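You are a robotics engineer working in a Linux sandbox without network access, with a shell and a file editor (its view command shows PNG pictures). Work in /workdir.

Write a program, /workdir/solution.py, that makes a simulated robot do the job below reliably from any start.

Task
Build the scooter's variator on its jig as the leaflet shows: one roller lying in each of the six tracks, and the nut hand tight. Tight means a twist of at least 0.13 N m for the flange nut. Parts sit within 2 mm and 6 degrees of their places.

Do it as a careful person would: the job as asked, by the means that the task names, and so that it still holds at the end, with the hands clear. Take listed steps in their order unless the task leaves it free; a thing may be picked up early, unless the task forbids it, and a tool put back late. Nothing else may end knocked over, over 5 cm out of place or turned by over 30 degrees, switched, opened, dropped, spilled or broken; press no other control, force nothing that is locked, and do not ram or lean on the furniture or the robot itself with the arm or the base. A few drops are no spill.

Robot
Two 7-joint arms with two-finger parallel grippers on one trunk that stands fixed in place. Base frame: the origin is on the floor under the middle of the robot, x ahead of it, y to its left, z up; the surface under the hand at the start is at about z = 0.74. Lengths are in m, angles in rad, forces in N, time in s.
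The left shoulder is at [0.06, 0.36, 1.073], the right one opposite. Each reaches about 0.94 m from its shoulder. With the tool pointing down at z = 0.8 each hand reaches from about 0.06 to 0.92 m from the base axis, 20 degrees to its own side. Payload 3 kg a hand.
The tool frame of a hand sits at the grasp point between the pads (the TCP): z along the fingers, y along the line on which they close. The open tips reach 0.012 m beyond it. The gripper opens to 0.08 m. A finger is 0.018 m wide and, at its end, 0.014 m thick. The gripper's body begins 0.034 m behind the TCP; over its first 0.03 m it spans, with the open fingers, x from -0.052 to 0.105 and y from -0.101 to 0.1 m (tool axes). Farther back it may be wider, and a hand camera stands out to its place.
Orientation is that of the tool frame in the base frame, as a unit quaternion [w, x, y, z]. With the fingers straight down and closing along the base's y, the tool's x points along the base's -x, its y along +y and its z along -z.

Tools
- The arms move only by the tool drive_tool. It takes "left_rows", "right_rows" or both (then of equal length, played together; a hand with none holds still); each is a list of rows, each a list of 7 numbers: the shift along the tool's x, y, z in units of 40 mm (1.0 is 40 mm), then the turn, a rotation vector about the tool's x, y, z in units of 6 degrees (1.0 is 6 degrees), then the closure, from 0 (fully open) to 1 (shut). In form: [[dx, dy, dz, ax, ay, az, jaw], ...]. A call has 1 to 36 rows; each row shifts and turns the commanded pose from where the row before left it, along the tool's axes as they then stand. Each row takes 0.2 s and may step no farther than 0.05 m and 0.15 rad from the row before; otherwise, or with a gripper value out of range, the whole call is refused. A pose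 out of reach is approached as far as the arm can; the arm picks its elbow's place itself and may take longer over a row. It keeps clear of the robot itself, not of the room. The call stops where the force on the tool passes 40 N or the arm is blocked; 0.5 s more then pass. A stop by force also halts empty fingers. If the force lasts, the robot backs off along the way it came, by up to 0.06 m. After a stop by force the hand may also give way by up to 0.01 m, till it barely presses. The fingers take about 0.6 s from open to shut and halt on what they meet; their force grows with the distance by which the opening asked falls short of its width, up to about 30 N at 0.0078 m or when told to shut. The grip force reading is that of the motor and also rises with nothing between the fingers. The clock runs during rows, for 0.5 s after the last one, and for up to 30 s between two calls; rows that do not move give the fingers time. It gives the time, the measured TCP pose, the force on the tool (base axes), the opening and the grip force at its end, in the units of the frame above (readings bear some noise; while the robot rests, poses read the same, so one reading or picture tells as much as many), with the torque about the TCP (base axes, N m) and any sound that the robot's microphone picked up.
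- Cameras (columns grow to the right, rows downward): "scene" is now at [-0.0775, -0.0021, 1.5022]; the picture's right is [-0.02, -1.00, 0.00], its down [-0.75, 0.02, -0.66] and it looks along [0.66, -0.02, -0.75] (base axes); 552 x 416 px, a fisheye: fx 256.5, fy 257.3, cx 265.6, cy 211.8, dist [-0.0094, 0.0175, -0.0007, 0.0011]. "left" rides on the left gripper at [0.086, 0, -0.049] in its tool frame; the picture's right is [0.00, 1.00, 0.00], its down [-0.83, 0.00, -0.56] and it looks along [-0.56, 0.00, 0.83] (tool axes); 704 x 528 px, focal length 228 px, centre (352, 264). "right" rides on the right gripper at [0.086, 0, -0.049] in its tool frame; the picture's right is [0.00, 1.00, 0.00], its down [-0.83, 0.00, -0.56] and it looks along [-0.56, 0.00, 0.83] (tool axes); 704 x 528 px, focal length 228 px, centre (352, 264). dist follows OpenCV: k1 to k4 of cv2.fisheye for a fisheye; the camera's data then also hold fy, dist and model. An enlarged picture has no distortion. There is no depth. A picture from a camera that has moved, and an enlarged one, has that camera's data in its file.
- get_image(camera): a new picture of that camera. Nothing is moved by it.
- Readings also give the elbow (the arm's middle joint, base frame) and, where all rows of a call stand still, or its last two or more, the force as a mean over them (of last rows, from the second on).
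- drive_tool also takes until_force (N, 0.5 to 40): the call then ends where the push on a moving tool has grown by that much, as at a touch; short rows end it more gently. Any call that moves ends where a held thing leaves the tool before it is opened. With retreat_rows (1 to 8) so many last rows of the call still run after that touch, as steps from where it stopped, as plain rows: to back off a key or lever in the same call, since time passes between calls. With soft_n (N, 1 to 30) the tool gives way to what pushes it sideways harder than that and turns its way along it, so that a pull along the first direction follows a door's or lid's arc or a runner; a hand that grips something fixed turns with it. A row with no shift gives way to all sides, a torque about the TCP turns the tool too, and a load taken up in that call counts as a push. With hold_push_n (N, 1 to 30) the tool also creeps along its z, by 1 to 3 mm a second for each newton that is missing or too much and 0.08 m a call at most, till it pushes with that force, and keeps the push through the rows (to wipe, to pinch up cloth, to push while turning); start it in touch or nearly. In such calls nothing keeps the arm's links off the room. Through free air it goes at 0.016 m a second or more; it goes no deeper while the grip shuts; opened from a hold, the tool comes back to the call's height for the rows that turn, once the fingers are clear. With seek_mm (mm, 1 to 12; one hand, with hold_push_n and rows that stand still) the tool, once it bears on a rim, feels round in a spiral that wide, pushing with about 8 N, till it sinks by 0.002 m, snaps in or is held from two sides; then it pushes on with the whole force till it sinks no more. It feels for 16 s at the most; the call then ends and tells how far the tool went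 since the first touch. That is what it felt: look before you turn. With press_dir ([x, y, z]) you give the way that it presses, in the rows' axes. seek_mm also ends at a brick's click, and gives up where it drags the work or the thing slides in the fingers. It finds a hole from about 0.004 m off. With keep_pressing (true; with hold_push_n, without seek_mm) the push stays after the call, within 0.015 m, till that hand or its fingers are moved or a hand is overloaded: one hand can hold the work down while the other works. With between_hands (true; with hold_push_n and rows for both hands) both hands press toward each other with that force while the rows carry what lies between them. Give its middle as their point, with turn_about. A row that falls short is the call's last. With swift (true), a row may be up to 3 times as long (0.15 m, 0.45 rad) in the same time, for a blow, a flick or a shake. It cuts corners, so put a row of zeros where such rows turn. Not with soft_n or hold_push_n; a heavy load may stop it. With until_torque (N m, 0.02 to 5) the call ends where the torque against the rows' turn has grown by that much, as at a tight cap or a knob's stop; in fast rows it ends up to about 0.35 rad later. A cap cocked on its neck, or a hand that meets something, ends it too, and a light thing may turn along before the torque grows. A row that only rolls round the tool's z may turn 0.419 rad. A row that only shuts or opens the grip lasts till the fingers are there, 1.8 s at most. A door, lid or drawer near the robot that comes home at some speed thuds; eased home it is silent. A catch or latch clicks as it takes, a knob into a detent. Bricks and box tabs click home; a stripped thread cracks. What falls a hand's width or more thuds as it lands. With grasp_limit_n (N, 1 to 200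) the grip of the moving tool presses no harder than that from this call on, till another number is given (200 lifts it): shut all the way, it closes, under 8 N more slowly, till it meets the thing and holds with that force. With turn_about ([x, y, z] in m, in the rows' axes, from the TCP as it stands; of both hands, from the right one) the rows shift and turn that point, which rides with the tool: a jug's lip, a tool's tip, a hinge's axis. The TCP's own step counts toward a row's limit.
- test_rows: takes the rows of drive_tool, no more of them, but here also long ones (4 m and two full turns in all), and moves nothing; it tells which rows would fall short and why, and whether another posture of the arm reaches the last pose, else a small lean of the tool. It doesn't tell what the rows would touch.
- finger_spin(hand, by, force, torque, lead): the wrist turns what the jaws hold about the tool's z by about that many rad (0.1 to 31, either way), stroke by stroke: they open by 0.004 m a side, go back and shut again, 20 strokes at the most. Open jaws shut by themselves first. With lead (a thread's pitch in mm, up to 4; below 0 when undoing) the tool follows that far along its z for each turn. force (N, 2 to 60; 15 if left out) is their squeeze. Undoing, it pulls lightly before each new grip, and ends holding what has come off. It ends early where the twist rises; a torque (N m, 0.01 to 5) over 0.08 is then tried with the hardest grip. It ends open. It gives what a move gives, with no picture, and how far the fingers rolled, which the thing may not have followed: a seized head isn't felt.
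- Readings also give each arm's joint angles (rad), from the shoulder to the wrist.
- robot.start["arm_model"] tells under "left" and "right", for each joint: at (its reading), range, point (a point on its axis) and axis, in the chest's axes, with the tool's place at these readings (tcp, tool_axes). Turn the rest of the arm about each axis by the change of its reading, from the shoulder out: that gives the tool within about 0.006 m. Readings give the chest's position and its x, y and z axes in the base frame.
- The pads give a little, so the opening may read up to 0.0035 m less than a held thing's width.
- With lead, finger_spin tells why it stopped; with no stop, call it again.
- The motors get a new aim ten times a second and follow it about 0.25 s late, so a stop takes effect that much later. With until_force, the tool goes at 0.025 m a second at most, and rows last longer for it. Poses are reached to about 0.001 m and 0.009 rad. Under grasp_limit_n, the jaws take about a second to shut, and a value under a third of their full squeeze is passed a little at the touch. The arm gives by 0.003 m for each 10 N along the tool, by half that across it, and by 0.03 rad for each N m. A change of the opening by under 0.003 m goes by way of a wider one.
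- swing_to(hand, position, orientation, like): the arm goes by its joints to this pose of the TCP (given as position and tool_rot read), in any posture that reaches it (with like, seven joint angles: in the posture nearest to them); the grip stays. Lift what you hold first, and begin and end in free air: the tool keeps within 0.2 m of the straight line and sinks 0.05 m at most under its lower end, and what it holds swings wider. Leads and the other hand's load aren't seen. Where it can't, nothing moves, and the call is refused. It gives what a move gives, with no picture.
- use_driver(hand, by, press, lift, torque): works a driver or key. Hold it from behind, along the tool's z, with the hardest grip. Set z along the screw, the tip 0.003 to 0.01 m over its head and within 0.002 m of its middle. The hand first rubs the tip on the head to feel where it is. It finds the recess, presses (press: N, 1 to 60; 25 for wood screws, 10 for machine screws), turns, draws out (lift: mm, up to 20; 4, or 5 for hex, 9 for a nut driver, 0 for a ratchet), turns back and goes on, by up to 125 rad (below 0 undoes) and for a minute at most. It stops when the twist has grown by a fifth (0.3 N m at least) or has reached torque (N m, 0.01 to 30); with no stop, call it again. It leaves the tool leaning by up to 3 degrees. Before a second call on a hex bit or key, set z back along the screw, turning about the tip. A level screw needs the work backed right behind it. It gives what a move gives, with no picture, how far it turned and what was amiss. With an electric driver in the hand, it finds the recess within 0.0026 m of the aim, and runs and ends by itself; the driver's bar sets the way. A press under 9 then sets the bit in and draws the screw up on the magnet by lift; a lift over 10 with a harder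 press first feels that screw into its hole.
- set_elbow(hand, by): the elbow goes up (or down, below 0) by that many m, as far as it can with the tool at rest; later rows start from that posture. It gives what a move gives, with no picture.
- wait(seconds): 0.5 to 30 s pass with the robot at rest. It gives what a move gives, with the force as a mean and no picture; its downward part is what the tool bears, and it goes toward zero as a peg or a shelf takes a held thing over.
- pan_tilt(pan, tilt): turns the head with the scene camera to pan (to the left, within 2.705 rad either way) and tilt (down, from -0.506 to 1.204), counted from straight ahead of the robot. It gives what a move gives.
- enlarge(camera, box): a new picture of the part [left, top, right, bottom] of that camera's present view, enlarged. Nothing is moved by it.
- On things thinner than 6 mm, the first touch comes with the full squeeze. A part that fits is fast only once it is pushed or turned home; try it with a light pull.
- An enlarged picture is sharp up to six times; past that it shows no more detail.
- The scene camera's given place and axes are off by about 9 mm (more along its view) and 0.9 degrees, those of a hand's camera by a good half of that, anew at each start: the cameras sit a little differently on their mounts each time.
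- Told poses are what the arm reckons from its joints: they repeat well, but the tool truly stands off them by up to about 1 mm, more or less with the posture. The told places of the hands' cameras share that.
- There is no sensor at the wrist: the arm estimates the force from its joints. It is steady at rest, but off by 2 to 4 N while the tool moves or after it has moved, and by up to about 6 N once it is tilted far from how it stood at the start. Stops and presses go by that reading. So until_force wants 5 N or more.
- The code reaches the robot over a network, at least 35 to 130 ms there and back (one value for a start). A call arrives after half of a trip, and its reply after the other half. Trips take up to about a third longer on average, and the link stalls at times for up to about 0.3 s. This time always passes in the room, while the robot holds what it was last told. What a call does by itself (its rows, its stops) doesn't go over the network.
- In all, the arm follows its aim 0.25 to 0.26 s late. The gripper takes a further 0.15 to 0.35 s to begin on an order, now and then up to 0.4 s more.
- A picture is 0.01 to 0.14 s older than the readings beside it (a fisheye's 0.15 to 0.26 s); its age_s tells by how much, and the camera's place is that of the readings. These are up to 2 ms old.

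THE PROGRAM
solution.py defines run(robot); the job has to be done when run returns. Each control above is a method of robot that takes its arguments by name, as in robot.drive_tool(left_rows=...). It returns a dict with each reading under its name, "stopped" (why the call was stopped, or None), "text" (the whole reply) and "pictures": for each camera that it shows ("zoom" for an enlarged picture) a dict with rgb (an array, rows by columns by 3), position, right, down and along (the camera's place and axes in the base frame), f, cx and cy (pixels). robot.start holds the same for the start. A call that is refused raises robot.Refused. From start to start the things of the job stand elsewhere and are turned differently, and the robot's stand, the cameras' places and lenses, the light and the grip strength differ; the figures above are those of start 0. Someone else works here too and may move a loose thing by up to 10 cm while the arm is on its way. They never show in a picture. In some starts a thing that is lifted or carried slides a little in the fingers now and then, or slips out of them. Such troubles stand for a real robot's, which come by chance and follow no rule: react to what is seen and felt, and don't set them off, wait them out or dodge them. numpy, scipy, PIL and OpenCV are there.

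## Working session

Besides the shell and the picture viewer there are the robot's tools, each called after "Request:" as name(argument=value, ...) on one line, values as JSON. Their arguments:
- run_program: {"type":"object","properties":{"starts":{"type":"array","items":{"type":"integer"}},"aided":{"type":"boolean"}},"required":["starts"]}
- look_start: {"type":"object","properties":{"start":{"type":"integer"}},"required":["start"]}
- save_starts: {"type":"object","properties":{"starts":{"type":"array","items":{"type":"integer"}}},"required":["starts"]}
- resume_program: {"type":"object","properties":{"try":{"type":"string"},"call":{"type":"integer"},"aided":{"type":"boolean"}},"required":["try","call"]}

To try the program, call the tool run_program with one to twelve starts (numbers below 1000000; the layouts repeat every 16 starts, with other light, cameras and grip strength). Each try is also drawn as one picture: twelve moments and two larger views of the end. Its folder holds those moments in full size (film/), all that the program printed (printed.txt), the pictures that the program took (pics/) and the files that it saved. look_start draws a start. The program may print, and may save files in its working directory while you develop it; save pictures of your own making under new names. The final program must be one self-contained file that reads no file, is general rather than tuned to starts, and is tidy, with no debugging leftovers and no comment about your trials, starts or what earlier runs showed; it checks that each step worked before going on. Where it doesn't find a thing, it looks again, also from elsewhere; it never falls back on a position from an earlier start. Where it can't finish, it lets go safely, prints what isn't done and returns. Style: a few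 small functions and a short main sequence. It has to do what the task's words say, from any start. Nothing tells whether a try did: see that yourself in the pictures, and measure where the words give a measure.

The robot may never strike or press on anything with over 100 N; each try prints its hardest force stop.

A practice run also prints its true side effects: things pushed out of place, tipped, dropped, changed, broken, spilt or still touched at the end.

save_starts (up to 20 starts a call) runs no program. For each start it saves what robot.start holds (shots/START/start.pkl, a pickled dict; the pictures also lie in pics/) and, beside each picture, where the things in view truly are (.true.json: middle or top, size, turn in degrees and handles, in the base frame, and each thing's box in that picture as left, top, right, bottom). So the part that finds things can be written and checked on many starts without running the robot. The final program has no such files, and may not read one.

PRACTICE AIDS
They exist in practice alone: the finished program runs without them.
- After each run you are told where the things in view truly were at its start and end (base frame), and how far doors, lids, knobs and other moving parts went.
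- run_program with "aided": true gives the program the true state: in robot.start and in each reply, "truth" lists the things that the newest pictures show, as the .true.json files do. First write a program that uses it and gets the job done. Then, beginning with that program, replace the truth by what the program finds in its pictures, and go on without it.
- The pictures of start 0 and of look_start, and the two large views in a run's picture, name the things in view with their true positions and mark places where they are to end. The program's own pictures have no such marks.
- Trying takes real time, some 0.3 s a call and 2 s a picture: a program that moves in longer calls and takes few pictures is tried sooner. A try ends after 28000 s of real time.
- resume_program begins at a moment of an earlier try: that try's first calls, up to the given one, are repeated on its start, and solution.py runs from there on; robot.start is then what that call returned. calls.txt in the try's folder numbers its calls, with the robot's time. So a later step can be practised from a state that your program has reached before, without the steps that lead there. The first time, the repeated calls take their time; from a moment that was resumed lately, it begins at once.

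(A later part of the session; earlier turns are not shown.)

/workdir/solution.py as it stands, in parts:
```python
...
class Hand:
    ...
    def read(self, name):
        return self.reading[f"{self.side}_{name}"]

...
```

```bash
cd /workdir && cat src/7_job.py src/8_main.py
```

```text
# ------------------------------------------------------------------- looking

def go(bench, hand, goal, **options):
    """Takes a hand to a pose, with the other one out of the way."""
    for other in bench.hands:
        if other is not hand:
            park(bench, other)
    hand.travel(goal, bench.blocks(), **options)


def park(bench, hand):
    if norm((hand.aim - hand.home)[:3, 3]) > 20:
        hand.retire(bench.blocks())


def find_jig(bench, hand):
    for x, y in itertools.product((600, 480), (-100, 100, -300)):
        go(bench, hand, shift((x, y, 1050)) @ attitude(0))
        view = hand.look(np.array([x + 100, y, TABLE]), 500)
        for pixel in itertools.islice(view.patches(RED, 190, 0.15, lambda points: points[..., 0] < 1200), 3):
            point = view.on_level(pixel, TABLE + 14) - Z * 14
            guesses = [shift(point) @ turn(Z * yaw) for yaw in range(-60, 61, 5)]
            score, T = locate(hand.look(point, 150), JIG, guesses, 50, (9, 9, 9, 1, 1, 4))
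            if score > 0.6:
                return shift(T[:3, 3] * (1, 1, 0) + Z * TABLE) @ turn(Z * bearing(T[:3, 0]))
    raise Mishap("the jig is not to be seen")


def calibrate(bench, hand):
    """Finds how a hand's camera sits from views of the jig; gives the jig's pose as that hand has it."""
    point, slack = apply(bench.jig, Z * 40), (9, 9, 9, 2, 2, 2)
    views, seen = [], []
    for yaw, tip, distance in ((-170, 25, 220), (-110, 0, 200), (-50, 15, 260), (90, 10, 200), (30, -20, 200),
                               (0, 0, 200)):
        go(bench, hand, hand.facing(point, distance, bearing(point - hand.shoulder) + hand.sign * yaw, tip), land=False)
        view = hand.look(point - Z * 20, 105)
        _, T = locate(view, JIG, [bench.jig @ turn(Z * a) for a in (-2, 0, 2)], 25, slack)
        score, T = refine(view, JIG, T, slack)
        if score > 0.6:
            views.append(view)
            seen.append(T)
    if len(views) < 4:
        raise Mishap(f"the {hand.side} camera does not see the jig well")
    hand.white = np.percentile(views[-1].colours(apply(seen[-1], LABEL)), 75, axis=0)
    hand.mount, jig, _ = fit_mount(views, seen, bench.jig)
    return jig


def scan(bench, hand, y, tip=0.0):
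    """Looks anew at a strip of the table, y to the left of the jig."""
    point = apply(bench.jig, (-40, y, 0))
    hand.set_gap(80, move=False)
    go(bench, hand, hand.facing(point, 320, 0, tip), land=False)
    if 200 < abs(y) < 350:
        bench.find_board(hand.look(apply(bench.jig, (-75, 275 * hand.sign, 0)), 220), hand.sign)
    bench.forget(point, 75, Y)
    for x in (-140, 10):
        bench.find_parts(hand.look(apply(bench.jig, (x, y, 0)), 125))


def survey(bench):
    """Finds the jig, sets both hands by it, and finds the parts."""
    bench.set_jig(find_jig(bench, bench.hands[0]))
    for hand in bench.hands:
        jig = calibrate(bench, hand)
        if hand is bench.hands[0]:
            bench.set_jig(raised(jig, TABLE - jig[2, 3]))
        hand.aim = shift((bench.jig - jig)[:3, 3]) @ hand.aim
        hand.offset = hand.offset + (bench.jig - jig)[:3, 3]
        for y in (225, 75, 375, 525):
            scan(bench, hand, y * hand.sign)


def find(bench, shape):
    """The loose parts of a shape; looks for one, from other places too, if none is known."""
    last = bench.last_place[1] - bench.jig[1, 3]
    strips = sorted(range(-525, 526, 150), key=lambda y: abs(y - last))
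    for y, tip in [(last, 10)] + [(y, 20) for y in strips] + [(y * 6 / 7, -10) for y in strips] + [(None, None)]:
        parts = [part for part in bench.loose if part.shape is shape]
        if parts:
            return [part for part in parts if bench.on_work(part.middle)] or parts
        if y is not None:
            scan(bench, bench.hands[int(y > 0)], y, tip)
    raise Mishap(f"no {shape.name} is to be seen")


def inspect(bench, hand, part, pose):
    """A part as a hand sees it from a pose close by, or from above if the view from there is poor."""
    if bench.on_work(part.middle):
        return part
    eye = (pose @ hand.mount)[:3, 3]
    sight = np.linspace(part.corners, eye, 40)[3:]
    hidden = np.any([block.distance(sight).min(axis=0) < 1 for block in bench.blocks(part)], axis=0)
    poor = hidden.mean() > 0.2 or angle_between(eye - part.middle, Z) > 52
    go(bench, hand, hand.above(part.middle) if poor else pose, land=False)
    bench.forget(part.middle, part.shape.radius + 3)
    bench.last_place = part.middle
    for radius in (part.shape.radius + 25, 130):
        bench.find_parts(hand.look(part.middle, radius))
        near = [other for other in bench.loose if other.shape is part.shape and norm(other.middle - part.middle) < 15]
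        if near:
            return near[0]
    return None


def regard(hand):
    """Corrects the pose of the part in a hand by a picture."""
    shape, held = hand.load.shape, hand.load.pose
    view = hand.look(apply(hand.pose, hand.load.middle), 1.3 * max(shape.radius, shape.height / 2) + 6)
    guesses = [view.tool @ held @ turn(Z * a) for a in ((0, -15, 15, 30) if shape is NUT else (0,))]
    slack = (2, 2, 2, 3, 3, 3)
    fits = [refine(view, shape, view.tool @ shift(Z * slide) @ held, slack) for slide in (0, -2.5, 2.5)]
    score, T = max(fits + [locate(view, shape, guesses, 5, slack)], key=lambda fit: fit[0])
    if score > 0.35:
        seen = Part(shape, inv(view.tool) @ T)
        ray = seen.middle - hand.mount[:3, 3]
        doubt = (seen.middle - hand.load.middle)[0] * (shape is ROLLER)  # the fingers hide its distance
        hand.load = Part(shape, shift(-doubt * ray / ray[0]) @ seen.pose)
    return score > 0.35


def view_work(bench, hand, from_above=False):
    """A picture of the work, from the robot's side or from above."""
    point = apply(bench.jig, Z * 72)
    pose = hand.above(point) if from_above else hand.facing(point, 160, bearing(point - hand.shoulder))
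    go(bench, hand, pose, land=False)
    view = hand.look(point, 52)
    bench.refit(view)
    return view


def check_work(bench, hand, shape):
    """Looks which parts of a shape sit in their places; tells whether they are more than before."""
    before = bench.missing(shape)
    hand.set_gap(45, move=False)
    view = view_work(bench, hand, from_above=shape is ROLLER)
    bench.forget(bench.jig[:3, 3], 43)
    if shape is ROLLER:
        for seat in bench.seats(shape):
            bench.check_track(view, seat)
    else:
        for seat in bench.free_seats(shape):
            bench.check_seat(view, shape, seat)
    if shape is PLATE:
        bench.refit(view)
    if shape in (ROLLER, BUSH, WASHER, NUT) and bench.missing(shape) >= before:
        bench.find_stray(view, shape)
    return bench.missing(shape) < before


# ------------------------------------------------------------------ handling

NUDGES = np.vstack([np.zeros(3)] + [polar(radius, first + np.array([0, 180, 90, 270]))
                                    for radius, first in ((1.0, 0), (1.5, 45), (2.2, 0))])


def pick(bench, plan):
    hand, shape, tool = plan.hand, plan.part.shape, plan.start @ plan.grip.tool
    up = unit(Z - tool[:3, 1] * tool[2, 1])
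    flat = shape.height < 3 and apply(plan.grip.tool, FINGER)[:, 2].min() > 0
    hand.set_gap(plan.grip.width + OPENING, move=False)
    go(bench, hand, shift(35 * up) @ tool)
    bench.forget(plan.part.middle, shape.radius + 3)
    if hand.feel(raised(tool, -2 * flat), 5) > 2.5 + 2 * flat:
        raise Mishap(f"something is in the way of the fingers at the {shape.name}")
    hand.set_gap(0)
    if not 0.65 * plan.grip.width < hand.gap < plan.grip.width + 4.5:
        hand.set_gap(plan.grip.width + OPENING)
        raise Mishap(f"the fingers missed the {shape.name}")
    hand.load = Part(shape, shift((inv(hand.pose) @ tool)[:3, 3] * (1, 0, 1)) @ inv(plan.grip.tool))
    hand.move(shift(20 * up) @ hand.aim, 8)


def let_go(hand, wider=OPENING):
    hand.load = None
    hand.set_gap(hand.gap + wider)
    hand.play(hand.path(hand.aim, raised(hand.aim, 45), 20))
    hand.aim = hand.pose if hand.misses(hand.aim) else hand.aim


def carry(bench, hand, pose):
    """Brings the part in a hand to a pose, and looks how it is held; tells whether it was seen."""
    go(bench, hand, pose @ inv(hand.load.pose))
    return regard(hand)


def lower(hand, goal, short, seek=False):
    """Lowers the part in a hand till it is less than some way short of a pose, trying a little to
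    each side where it is caught. Gives the shift by which it went down."""
    for nudge in apply(turn(Z * (bearing(hand.aim[:3, 1]) - 90)), NUDGES[:5] if seek else NUDGES):
        tool = shift(nudge) @ goal @ inv(hand.load.pose)
        hand.move(raised(tool, max(hand.aim[2, 3] - tool[2, 3], 0)))
        if hand.feel(tool) > short and seek:
            hand.press([hand.aim] * 2, 10, seek_mm=2.5)
        if hand.pose[2, 3] - tool[2, 3] < short:
            return nudge
        hand.move(raised(hand.aim, hand.pose[2, 3] + 4 - hand.aim[2, 3]), 8)
        regard(hand)
    raise Mishap(f"the {hand.load.shape.name} does not go down")


def set_down(bench, hand, pose):
    """Sets the part in a hand on the table."""
    shape = hand.load.shape
    carry(bench, hand, raised(pose, 25))
    hand.feel(raised(pose, -1) @ inv(hand.load.pose))
    let_go(hand)
    bench.sightings.append(bench.settled(shape, pose))


def put_away(bench, hand):
    """Sets the part in a hand on a free spot, as nearly at rest as the grip allows."""
    shape, spot = hand.load.shape, free_spot(bench, hand.load) + Z * 8
    places = [(min(tilt, abs(tilt - 90) + 20 if shape.topples else 180) / 3, shape.resting(spot, tilt, yaw))
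              for tilt in range(0, 181, 15) for yaw in range(0, 360, 30)]
    _, poses = best_holds(hand, shape, [Grip(inv(hand.load.pose), hand.gap, 0)], places, bench.blocks())
    set_down(bench, hand, raised(poses[0], -8))


def shove(bench, part, goals):
    """Looks closely at a part that seems hemmed in and, if it is, pushes it into the open."""
    hand = bench.hands[int(part.middle[1] > 0)]
    hand.set_gap(60, move=False)
    part = inspect(bench, hand, part, hand.above(part.middle))
    if not part or choose(bench, [part], goals):
        return
    cost, hand, tool, way = plan_shove(bench, part)
    if cost == np.inf:
        raise Mishap(f"there is no way to take hold of the {part.shape.name}")
    hand.set_gap(0, move=False)
    go(bench, hand, raised(tool, 30))
    bench.forget(part.middle, 1)
    bench.last_place = part.middle + way
    if hand.feel(tool) > 4:
        raise Mishap(f"something is in the way of the fingers at the {part.shape.name}")
    hand.play(hand.path(tool, shift(way) @ tool, 3), until_force=25)
    hand.move(shift(Z * 40 - 3 * unit(way)) @ hand.aim, 15)


def fetch(bench, shape, goals):
    """Picks up a part so that it can be brought to a goal, by way of the table if need be."""
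    for _ in range(7):
        parts = find(bench, shape)
        plan = choose(bench, parts, goals)
        if not plan:
            shove(bench, parts[0], goals)
            continue
        plan.hand.set_gap(plan.grip.width + OPENING, move=False)
        part = inspect(bench, plan.hand, plan.part, plan.start @ plan.grip.tool @ shift(-Z * 60))
        holds = pick_plans(bench, [plan.hand], part) if part else []
        if part and plan.stopover:
            plan = complete(bench, holds + pinch_plans(bench, [plan.hand], part), [(0, plan.goal)])
            if plan:
                pick(bench, plan)
                set_down(bench, plan.hand, plan.goal)
        elif plan := complete(bench, holds, goals):
            pick(bench, plan)
            return plan
    raise Mishap(f"the {shape.name} could not be brought into a good grip")


def turn_sheave(bench, angle):
    """Turns the sheave on the shaft by one of its pins, or by the bush on it."""
    sheave, = bench.fitted(SHEAVE)
    arc = [sheave.pose @ turn(Z * a) for a in np.linspace(0, angle, int(abs(angle) / 6) + 3)]
    blocks = [TABLE_TOP] + bench.furniture + sheave.blocks[:3] + sum((p.blocks for p in bench.fitted(PLATE)), [])
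    options = []
    for hand, seat in itertools.product(bench.hands, ON_SHEAVE[BUSH]):
        shape, knob = (PIN, seat[:3, 3] * (1, 1, 0)) if bench.is_free(BUSH, sheave.pose @ seat) else (BUSH, seat[:3, 3])
        grips = [grip._replace(tool=T @ grip.tool) for grip in GRIPS[shape] for T in PIN.likenesses]
        tools = np.array([shift(apply(T, knob)) for T in arc])[:, None] @ np.array([grip.tool for grip in grips])
        costs = hold_costs(hand, tools[[0, len(arc) // 2, -1]], grips[0].width, blocks).max(axis=0)
        costs += [grip.cost + (hand is not bench.hands[0]) for grip in grips] + bench.whim(len(grips))
        options.append((costs.min(), hand, list(tools[:, costs.argmin()]), grips[0].width))
    cost, hand, tools, width = min(options, key=lambda option: option[0])
    if cost == np.inf:
        raise Mishap("no pin of the sheave is within reach")
    hand.set_gap(width + OPENING, move=False)
    go(bench, hand, raised(tools[0], 25))
    if hand.feel(tools[0]) > 2:
        raise Mishap("something is in the way of the fingers at the sheave")
    hand.set_gap(width - 3.5)
    hand.follow(tools[1:])
    let_go(hand)
    bench.move_built(sheave, arc[-1], ROTOR)
    view_work(bench, hand, from_above=True)


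# ------------------------------------------------------------------ building

def bring_seat_near(bench, shape):
    """Turns the sheave while all its free seats are much harder to reach than they could be."""
    grips = [grip for grip in GRIPS[shape] if (grip.width == 13 if shape is ROLLER else grip.cost < 0.4)]
    for _ in range(3):
        sheave, angles = bench.fitted(SHEAVE)[0], np.arange(-180, 180, 15)
        first, *others = [inv(sheave.pose) @ seat for seat in bench.free_seats(shape)]
        costs = []
        for T in [sheave.pose @ turn(Z * a) for a in angles]:
            blocks = [block for part in bench.built if part is not sheave for block in part.blocks[:2]
                      if part.shape not in ON_SHEAVE] + Part(SHEAVE, T).blocks + bench.furniture
            costs.append(min(best_holds(hand, shape, grips, releases(shape, T @ first), blocks)[0].min()
                             for hand in bench.hands))
        here = [0] + [bearing(apply(seat, shape.middle)) - bearing(apply(first, shape.middle)) for seat in others]
        if not np.interp(here, angles, np.minimum(costs, 99), period=360).min() > min(costs) + 3:
            return
        turns = wrap(angles[np.array(costs) < min(costs) + 1.2, None] - here).ravel()
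        turn_sheave(bench, np.clip(min(turns, key=abs), -60, 60))


def square_sheave(bench):
    """Turns the sheave, and the plate with it, as the leaflet shows them."""
    for _ in range(3):
        error = wrap(SHEAVE_YAW - bearing((inv(bench.jig) @ bench.fitted(PLATE)[0].pose)[:3, 0]), 120)
        if abs(error) < 2:
            return
        turn_sheave(bench, error)


def lay_roller(bench, plan):
    """Lowers a roller into its track, and lets go only once it is between the track's walls."""
    hand, over = plan.hand, inv(bench.fitted(SHEAVE)[0].pose) @ plan.goal
    carry(bench, hand, raised(plan.goal, 22))
    if norm(hand.load.middle - apply(inv(plan.grip.tool), ROLLER.middle)) > 2.5:
        raise Mishap("the roller has shifted in the fingers")
    outward = unit((apply(plan.goal, ROLLER.middle) - bench.jig[:3, 3]) * (1, 1, 0))
    slant, trim = Z + 0.15 * outward, 0.0
    for side in (0, 0, 0.7, -0.7) * 2 + (1.3, -1.3):
        bench.refit(hand.look(apply(bench.jig, Z * 72), 52))
        tool = bench.fitted(SHEAVE)[0].pose @ over @ shift(Z * (side - trim)) @ plan.grip.tool
        hand.move(shift(14 * slant) @ tool)
        if hand.feel(tool, 2.5) < 1.3:
            return let_go(hand, 4)
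        trim += 0.5 * ((hand.pose - tool)[:3, 3] @ plan.goal[:3, 2] - trim)
        hand.move(shift(22 * slant) @ tool, 15)
    raise Mishap("the roller does not go into its track")


def plug_bush(bench, plan):
    """Slides a bush onto its pin, and then, taking the pin along, into the plate's hole."""
    hand, goal = plan.hand, plan.goal
    holes = apply(bench.fitted(PLATE)[0].pose, PINS)
    hole = holes[norm(holes - goal[:3, 3], axis=1).argmin()]
    if not carry(bench, hand, raised(goal, 17.5)):
        raise Mishap("the guide bush has shifted in the fingers")
    nudge = lower(hand, raised(goal, 7), 2.5)
    lower(hand, placed(goal, (*(hole + nudge)[:2], goal[2, 3] - 2)), 2.8, seek=True)
    let_go(hand)


def slide_on_shaft(bench, plan):
    hand, goal = plan.hand, plan.goal
    if not carry(bench, hand, raised(goal, TABLE + SHAFT_TIP + 4.5 - goal[2, 3])):
        raise Mishap(f"the {hand.load.shape.name} has shifted in the fingers")
    lower(hand, goal, 2.5)
    let_go(hand)


def build_in(bench, shape):
    """Brings one part of a shape into its place."""
    if bench.setbacks and check_work(bench, bench.hands[0], shape):
        return
    if shape in ON_SHEAVE and not any(bench.on_work(part.middle) for part in bench.loose):
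        bring_seat_near(bench, shape)
    if shape is WASHER:
        square_sheave(bench)
    plan = fetch(bench, shape, [place for seat in bench.free_seats(shape) for place in releases(shape, seat)])
    {ROLLER: lay_roller, BUSH: plug_bush}.get(shape, slide_on_shaft)(bench, plan)
    if not check_work(bench, plan.hand, shape):
        raise Mishap(f"the {shape.name} does not sit in its place")


def see_nut(bench, hand):
    """The height and the yaw of the nut on the shaft, corrected by a picture."""
    nut, = bench.fitted(NUT)
    view = bench.screened(hand.look(nut.middle, 26), NUT)
    guesses = [raised(T, z) for T in spun(nut.pose, 60, 20) for z in (0, -2.5, 2.5)]
    score, T = max((refine(view, NUT, T, (0.3, 0.3, 2, 1, 1, 10)) for T in guesses), key=lambda fit: fit[0])
    T = T if score > 0.35 else nut.pose
    return T[2, 3] - TABLE, bearing(T[:3, 0])


def plan_strokes(bench):
    """The hand, the grip, and the range of the nut's yaw (from, to) through which they can best turn it."""
    yaws, nut = np.arange(0, 720, 10), bench.fitted(NUT)[0]
    grips = [grip for grip in GRIPS[NUT] if grip.width == 19 and grip.cost < 3]
    poses = np.array([bench.on_shaft(NUT_SEAT, yaw) for yaw in yaws])
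    options = []
    for hand in bench.hands:
        costs = hold_costs(hand, poses[:, None] @ np.array([grip.tool for grip in grips]), 21, bench.blocks(nut))
        for span, first in itertools.product((6, 7, 13, 19), range(36)):
            worst = costs[first:first + span + 1].max(axis=0) + [grip.cost for grip in grips]
            options.append((worst.min() + 30 / span, hand, grips[worst.argmin()], yaws[first + span], yaws[first]))
    cost, *best = min(options, key=lambda option: option[0])
    if cost == np.inf:
        raise Mishap("the nut is out of reach")
    return best


def tighten(bench):
    """Turns the nut down, stroke by stroke, till it resists enough to force the jaws apart."""
    hand, grip, most, least = plan_strokes(bench)

    def tools(height, start, end, step, pitch=0.0):
        return [bench.on_shaft(height + pitch * (yaw - start) / 360, yaw) @ grip.tool
                for yaw in np.linspace(start, end, int(abs(end - start) / step) + 2)]

    hand.set_gap(28, move=False)
    go(bench, hand, bench.on_shaft(SEATS[NUT] + 20, most - 30) @ grip.tool)
    yaw = most - 30
    for stroke in range(70):
        last = yaw
        if stroke % 3 == 0:
            height, yaw = see_nut(bench, hand)
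        yaw = most - (most - yaw) % 60
        hand.set_gap(28, move=False)
        hand.play([hand.aim] + tools(height if stroke else SEATS[NUT] + 20, last, yaw, 24), 0.6, swift=True)
        if not stroke and hand.feel(bench.on_shaft(height, yaw) @ grip.tool) > 3:
            raise Mishap("something is in the way of the fingers at the nut")
        hand.set_gap(0)
        gap = hand.gap
        while yaw > least:
            end = max(least, yaw - (25 if height < NUT_SEAT + 1.5 else 360))
            stop = hand.play(tools(height - 0.7 * (height > 98), yaw, end, 14, 1.5), until_torque=0.45, swift=True)
            reached = end + wrap(bearing((hand.pose @ inv(grip.tool))[:3, 0]) - end)
            height, yaw = height - 1.5 * (yaw - reached) / 360, reached if stop else end
            if hand.gap > gap + 0.6 and height < NUT_SEAT + 1.5:
                return let_go(hand)
            if stop:
                break
        bench.move_built(bench.fitted(NUT)[0], bench.on_shaft(height, yaw))
    raise Mishap("the nut does not get tight")


# ------------------------------------------------------------------- the job

def clear_hands(bench):
    """Sets down what the hands hold, and gets them clear of the table."""
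    for hand in bench.hands:
        hand.aim = hand.pose
        if not hand.load and hand.pose[2, 3] < TABLE + 160:
            bench.last_place = hand.pose[:3, 3]
            let_go(hand)
        if hand.tangled:
            hand.retire(bench.blocks())
        if hand.load:
            put_away(bench, hand)


def recover(bench):
    """Clears the hands after a mishap, and looks at the table where it happened."""
    clear_hands(bench)
    if bench.jig is not None and (bench.built or bench.sightings):
        y = bench.last_place[1] - bench.jig[1, 3]
        scan(bench, bench.hands[int(y > 0)], y, 10)


def persist(bench, step, *arguments):
    """Does a step, and tries it again after a mishap."""
    for bench.setbacks in range(min(8, bench.patience)):
        try:
            if bench.setbacks:
                recover(bench)
            return step(bench, *arguments)
        except Mishap as mishap:
            bench.patience -= 1
            print(f"Setback: {mishap}.")
    raise Mishap("too many setbacks")


def run(robot):
    bench = Bench([Hand(robot, "right"), Hand(robot, "left")])
    try:
        persist(bench, survey)
        for shape in ORDER:
            while bench.missing(shape):
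                persist(bench, build_in, shape)
        persist(bench, tighten)
    except Mishap:
        missing = [f"{shape.name} ({bench.missing(shape)})" for shape in ORDER if bench.missing(shape)]
        print(f"Not done: the nut is not tight; parts not built in: {', '.join(missing) or 'none'}.")
    for step in [clear_hands] + [functools.partial(park, hand=hand) for hand in bench.hands]:
        with contextlib.suppress(Mishap):
            step(bench)
```

```bash
cd /workdir && cat dev/mk.sh && bash dev/mk.sh && python3 -c "import ast;ast.parse(open('solution.py').read())" && cp -r src dev/src_v6 && cat dev/devlog.py
```

```text
#!/bin/bash
cd /workdir; cat src/[1-8]_*.py dev/devlog.py "$@" > solution.py; python3 -m py_compile solution.py; date

# ---- dev logging
import pickle, time, sys, traceback
np.set_printoptions(precision=2,suppress=True,linewidth=200)
_LOG=[]; _TXT=[]; _T=[0.0]; _CALL=[0]; _EV=[]
def _fmt(a): return '%.2f'%a if isinstance(a,(float,np.floating)) else str(a)
def note(*a): _TXT.append('%6.1f c%-4d '%(_T[0],_CALL[0])+' '.join(map(_fmt,a)))
def _pose(T): return '%s ax%s yaw %.1f'%(T[:3,3],T[:3,2],bearing(T[:3,0]))
_look=Hand.look
def _logged(self,point,radius):
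    v=_look(self,point,radius)
    _LOG.append(dict(rgb=cv2.imencode('.png',v.rgb)[1],f=v.focal,cx=v.centre[0]+.5,cy=v.centre[1]+.5,tool=v.tool,mount=self.mount,white=self.white,gap=v.gap,side=self.side,point=np.array(point),time=self.reading['time'],fits=[],by=sys._getframe(1).f_code.co_name))
    v.index=len(_LOG)-1; note('  look',v.index,self.side,_LOG[-1]['by'],np.array(point),radius)
    return v
Hand.look=_logged
_play=Hand.play
def _played(self,poses,trust=0.0,**o):
    n=len(self.rows(poses,3 if o.get('swift') else 1)); r='RAISED'
    try:
        r=_play(self,poses,trust,**o); return r
    finally:
        _T[0]=self.reading['time']
        f=sys._getframe(1); who=[]
        while len(who)<3 and f: who+=[f.f_code.co_name] if f.f_code.co_name not in ('follow','_w','go') else []; f=f.f_back
        extra=[l for l in self.reading['text'].split('\n') if 'sound' in l.lower() or 'microphone' in l.lower() or 'heard' in l.lower()]
        note('   ',self.side[0],'<'.join(who),n,self.pose[:3,3].round(1),'err',(self.pose-poses[-1])[:3,3],'%.1f'%norm(turn_vector(self.pose@inv(poses[-1]))),'gap %.1f'%self.gap,'F',np.round(self.read('wrist_force'),1),'Mz %.2f'%self.read('wrist_torque')[2],'st %.2f'%self.strain(self.pose),'q',*np.degrees(self.read('joint angles')).round().astype(int)[[2,4,5,6,0,1]],'m%.0f'%self.posture(self.pose)[3],('STOP '+r) if r else '',extra or '')
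_call=Hand.call
def _called(self,control,**k):
    _CALL[0]+=1; return _call(self,control,**k)
Hand.call=_called
Hand.play=_played
def _wrap(name,after):
    f=globals()[name]
    def _w(*a,**k):
        t=time.process_time(); r=f(*a,**k); after(sys._getframe(1).f_code.co_name,a,r,time.process_time()-t); return r
    globals()[name]=_w
def _fit(by,a,r,t):
    f=sys._getframe(2); chain=[]
    while f and len(chain)<3: chain+=[f.f_code.co_name] if f.f_code.co_name not in ('_w','<listcomp>','<genexpr>') else []; f=f.f_back
    if chain[0] in ('recognise','locate') or (chain[0]=='see_nut' and r[0]<.45): return
    note('  fit',chain[0],a[0].index,a[1].name,r[0],_pose(r[1])); _LOG[a[0].index]['fits'].append((a[1].name,r[0],r[1]))
_wrap('locate',_fit); _wrap('refine',_fit)
_regard=regard
def regard(hand):
    b=hand.load; r=_regard(hand); a=hand.load
    note('  held',r,a.middle,'change',a.middle-b.middle,turn_vector(a.pose@inv(b.pose))); return r
_wrap('check_work',lambda by,a,r,t:note('CHECK',a[2].name,r,'missing',a[0].missing(a[2]),[((p.middle-a[0].jig[:3,3]).round(1).tolist(),round(float(p.score),2)) for p in a[0].fitted(a[2])],'strays',[(p.shape.name,p.middle.round(1).tolist()) for p in a[0].loose if a[0].on_work(p.middle)]))
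_wrap('see_nut',lambda by,a,r,t:note('NUT',*r))
_wrap('lower',lambda by,a,r,t:(note('LOWERED',r),r.any() and _EV.append('nudge-'+a[0].load.shape.name.split()[-1])))
_wrap('bring_seat_near',lambda by,a,r,t:note('bring cpu',t))
_wrap('fit_mount',lambda by,a,r,t:note('mount',(inv(LENS)@r[0])[:3,3],turn_vector(inv(LENS)@r[0]),'jig',_pose(r[1]),r[2]))
_wrap('scan',lambda by,a,r,t:note('scan',a[2],'cpu',t,[(p.shape.name.split()[-1],round(float(p.score),2),*p.middle.round().astype(int).tolist()) for p in a[0].loose if abs(p.middle[1]-a[0].jig[1,3]-a[2])<90]))
_wrap('inspect',lambda by,a,r,t:note('inspect',*((r.shape.name,r.score,_pose(r.pose),'moved',r.middle-a[2].middle) if r else ('NOT FOUND',))))
def _lean(T): return 'lean %.0f tip %.0f'%(angle_between(T[:3,2],-Z),np.degrees(np.arcsin(T[2,0])))
_pick=pick
def pick(bench,p):
    note('PICK',p.part.shape.name,p.hand.side,'cost',p.cost,'w',p.grip.width,_lean(p.start@p.grip.tool),'->',_lean(p.goal@p.grip.tool),'goal',_pose(p.goal),'held',apply(inv(p.grip.tool),p.part.shape.middle),'gz %.1f'%(apply(p.goal,p.part.shape.middle)[2]-TABLE)); _pick(bench,p)
_wrap('choose',lambda by,a,r,t:(note('CHOOSE cpu',t,r and (r.hand.side,round(r.cost,1),r.part.middle,r.stopover)),r and r.stopover and _EV.append('stage-'+r.part.shape.name.split()[-1])))
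_wrap('plan_shove',lambda by,a,r,t:(note('SHOVE',t,r[0],r[3],r[1] and _lean(r[2])),_EV.append('shove')))
_wrap('turn_sheave',lambda by,a,r,t:(note('TURNED',a[1],'now',bearing(a[0].fitted(SHEAVE)[0].pose[:3,0])),_EV.append('turn')))
_print=print
def print(*a): note('PRINT',*a); _EV.append('[%.0f %s]'%(_T[0],' '.join(map(str,a))[:110]))
_run=run
def run(robot):
    t0=time.time()
    try: (body if 'body' in globals() else _run)(robot)
    except Exception: note(traceback.format_exc()); _EV.append(traceback.format_exc()[-400:])
    finally:
        pickle.dump(_LOG,open('views.pkl','wb')); open('log.txt','w').write('\n'.join(_TXT)+'\n')
        _print('sim %.0f real %.0f cpu %.0f'%(_T[0],time.time()-t0,time.process_time()),*_EV)
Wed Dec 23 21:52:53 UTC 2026
```

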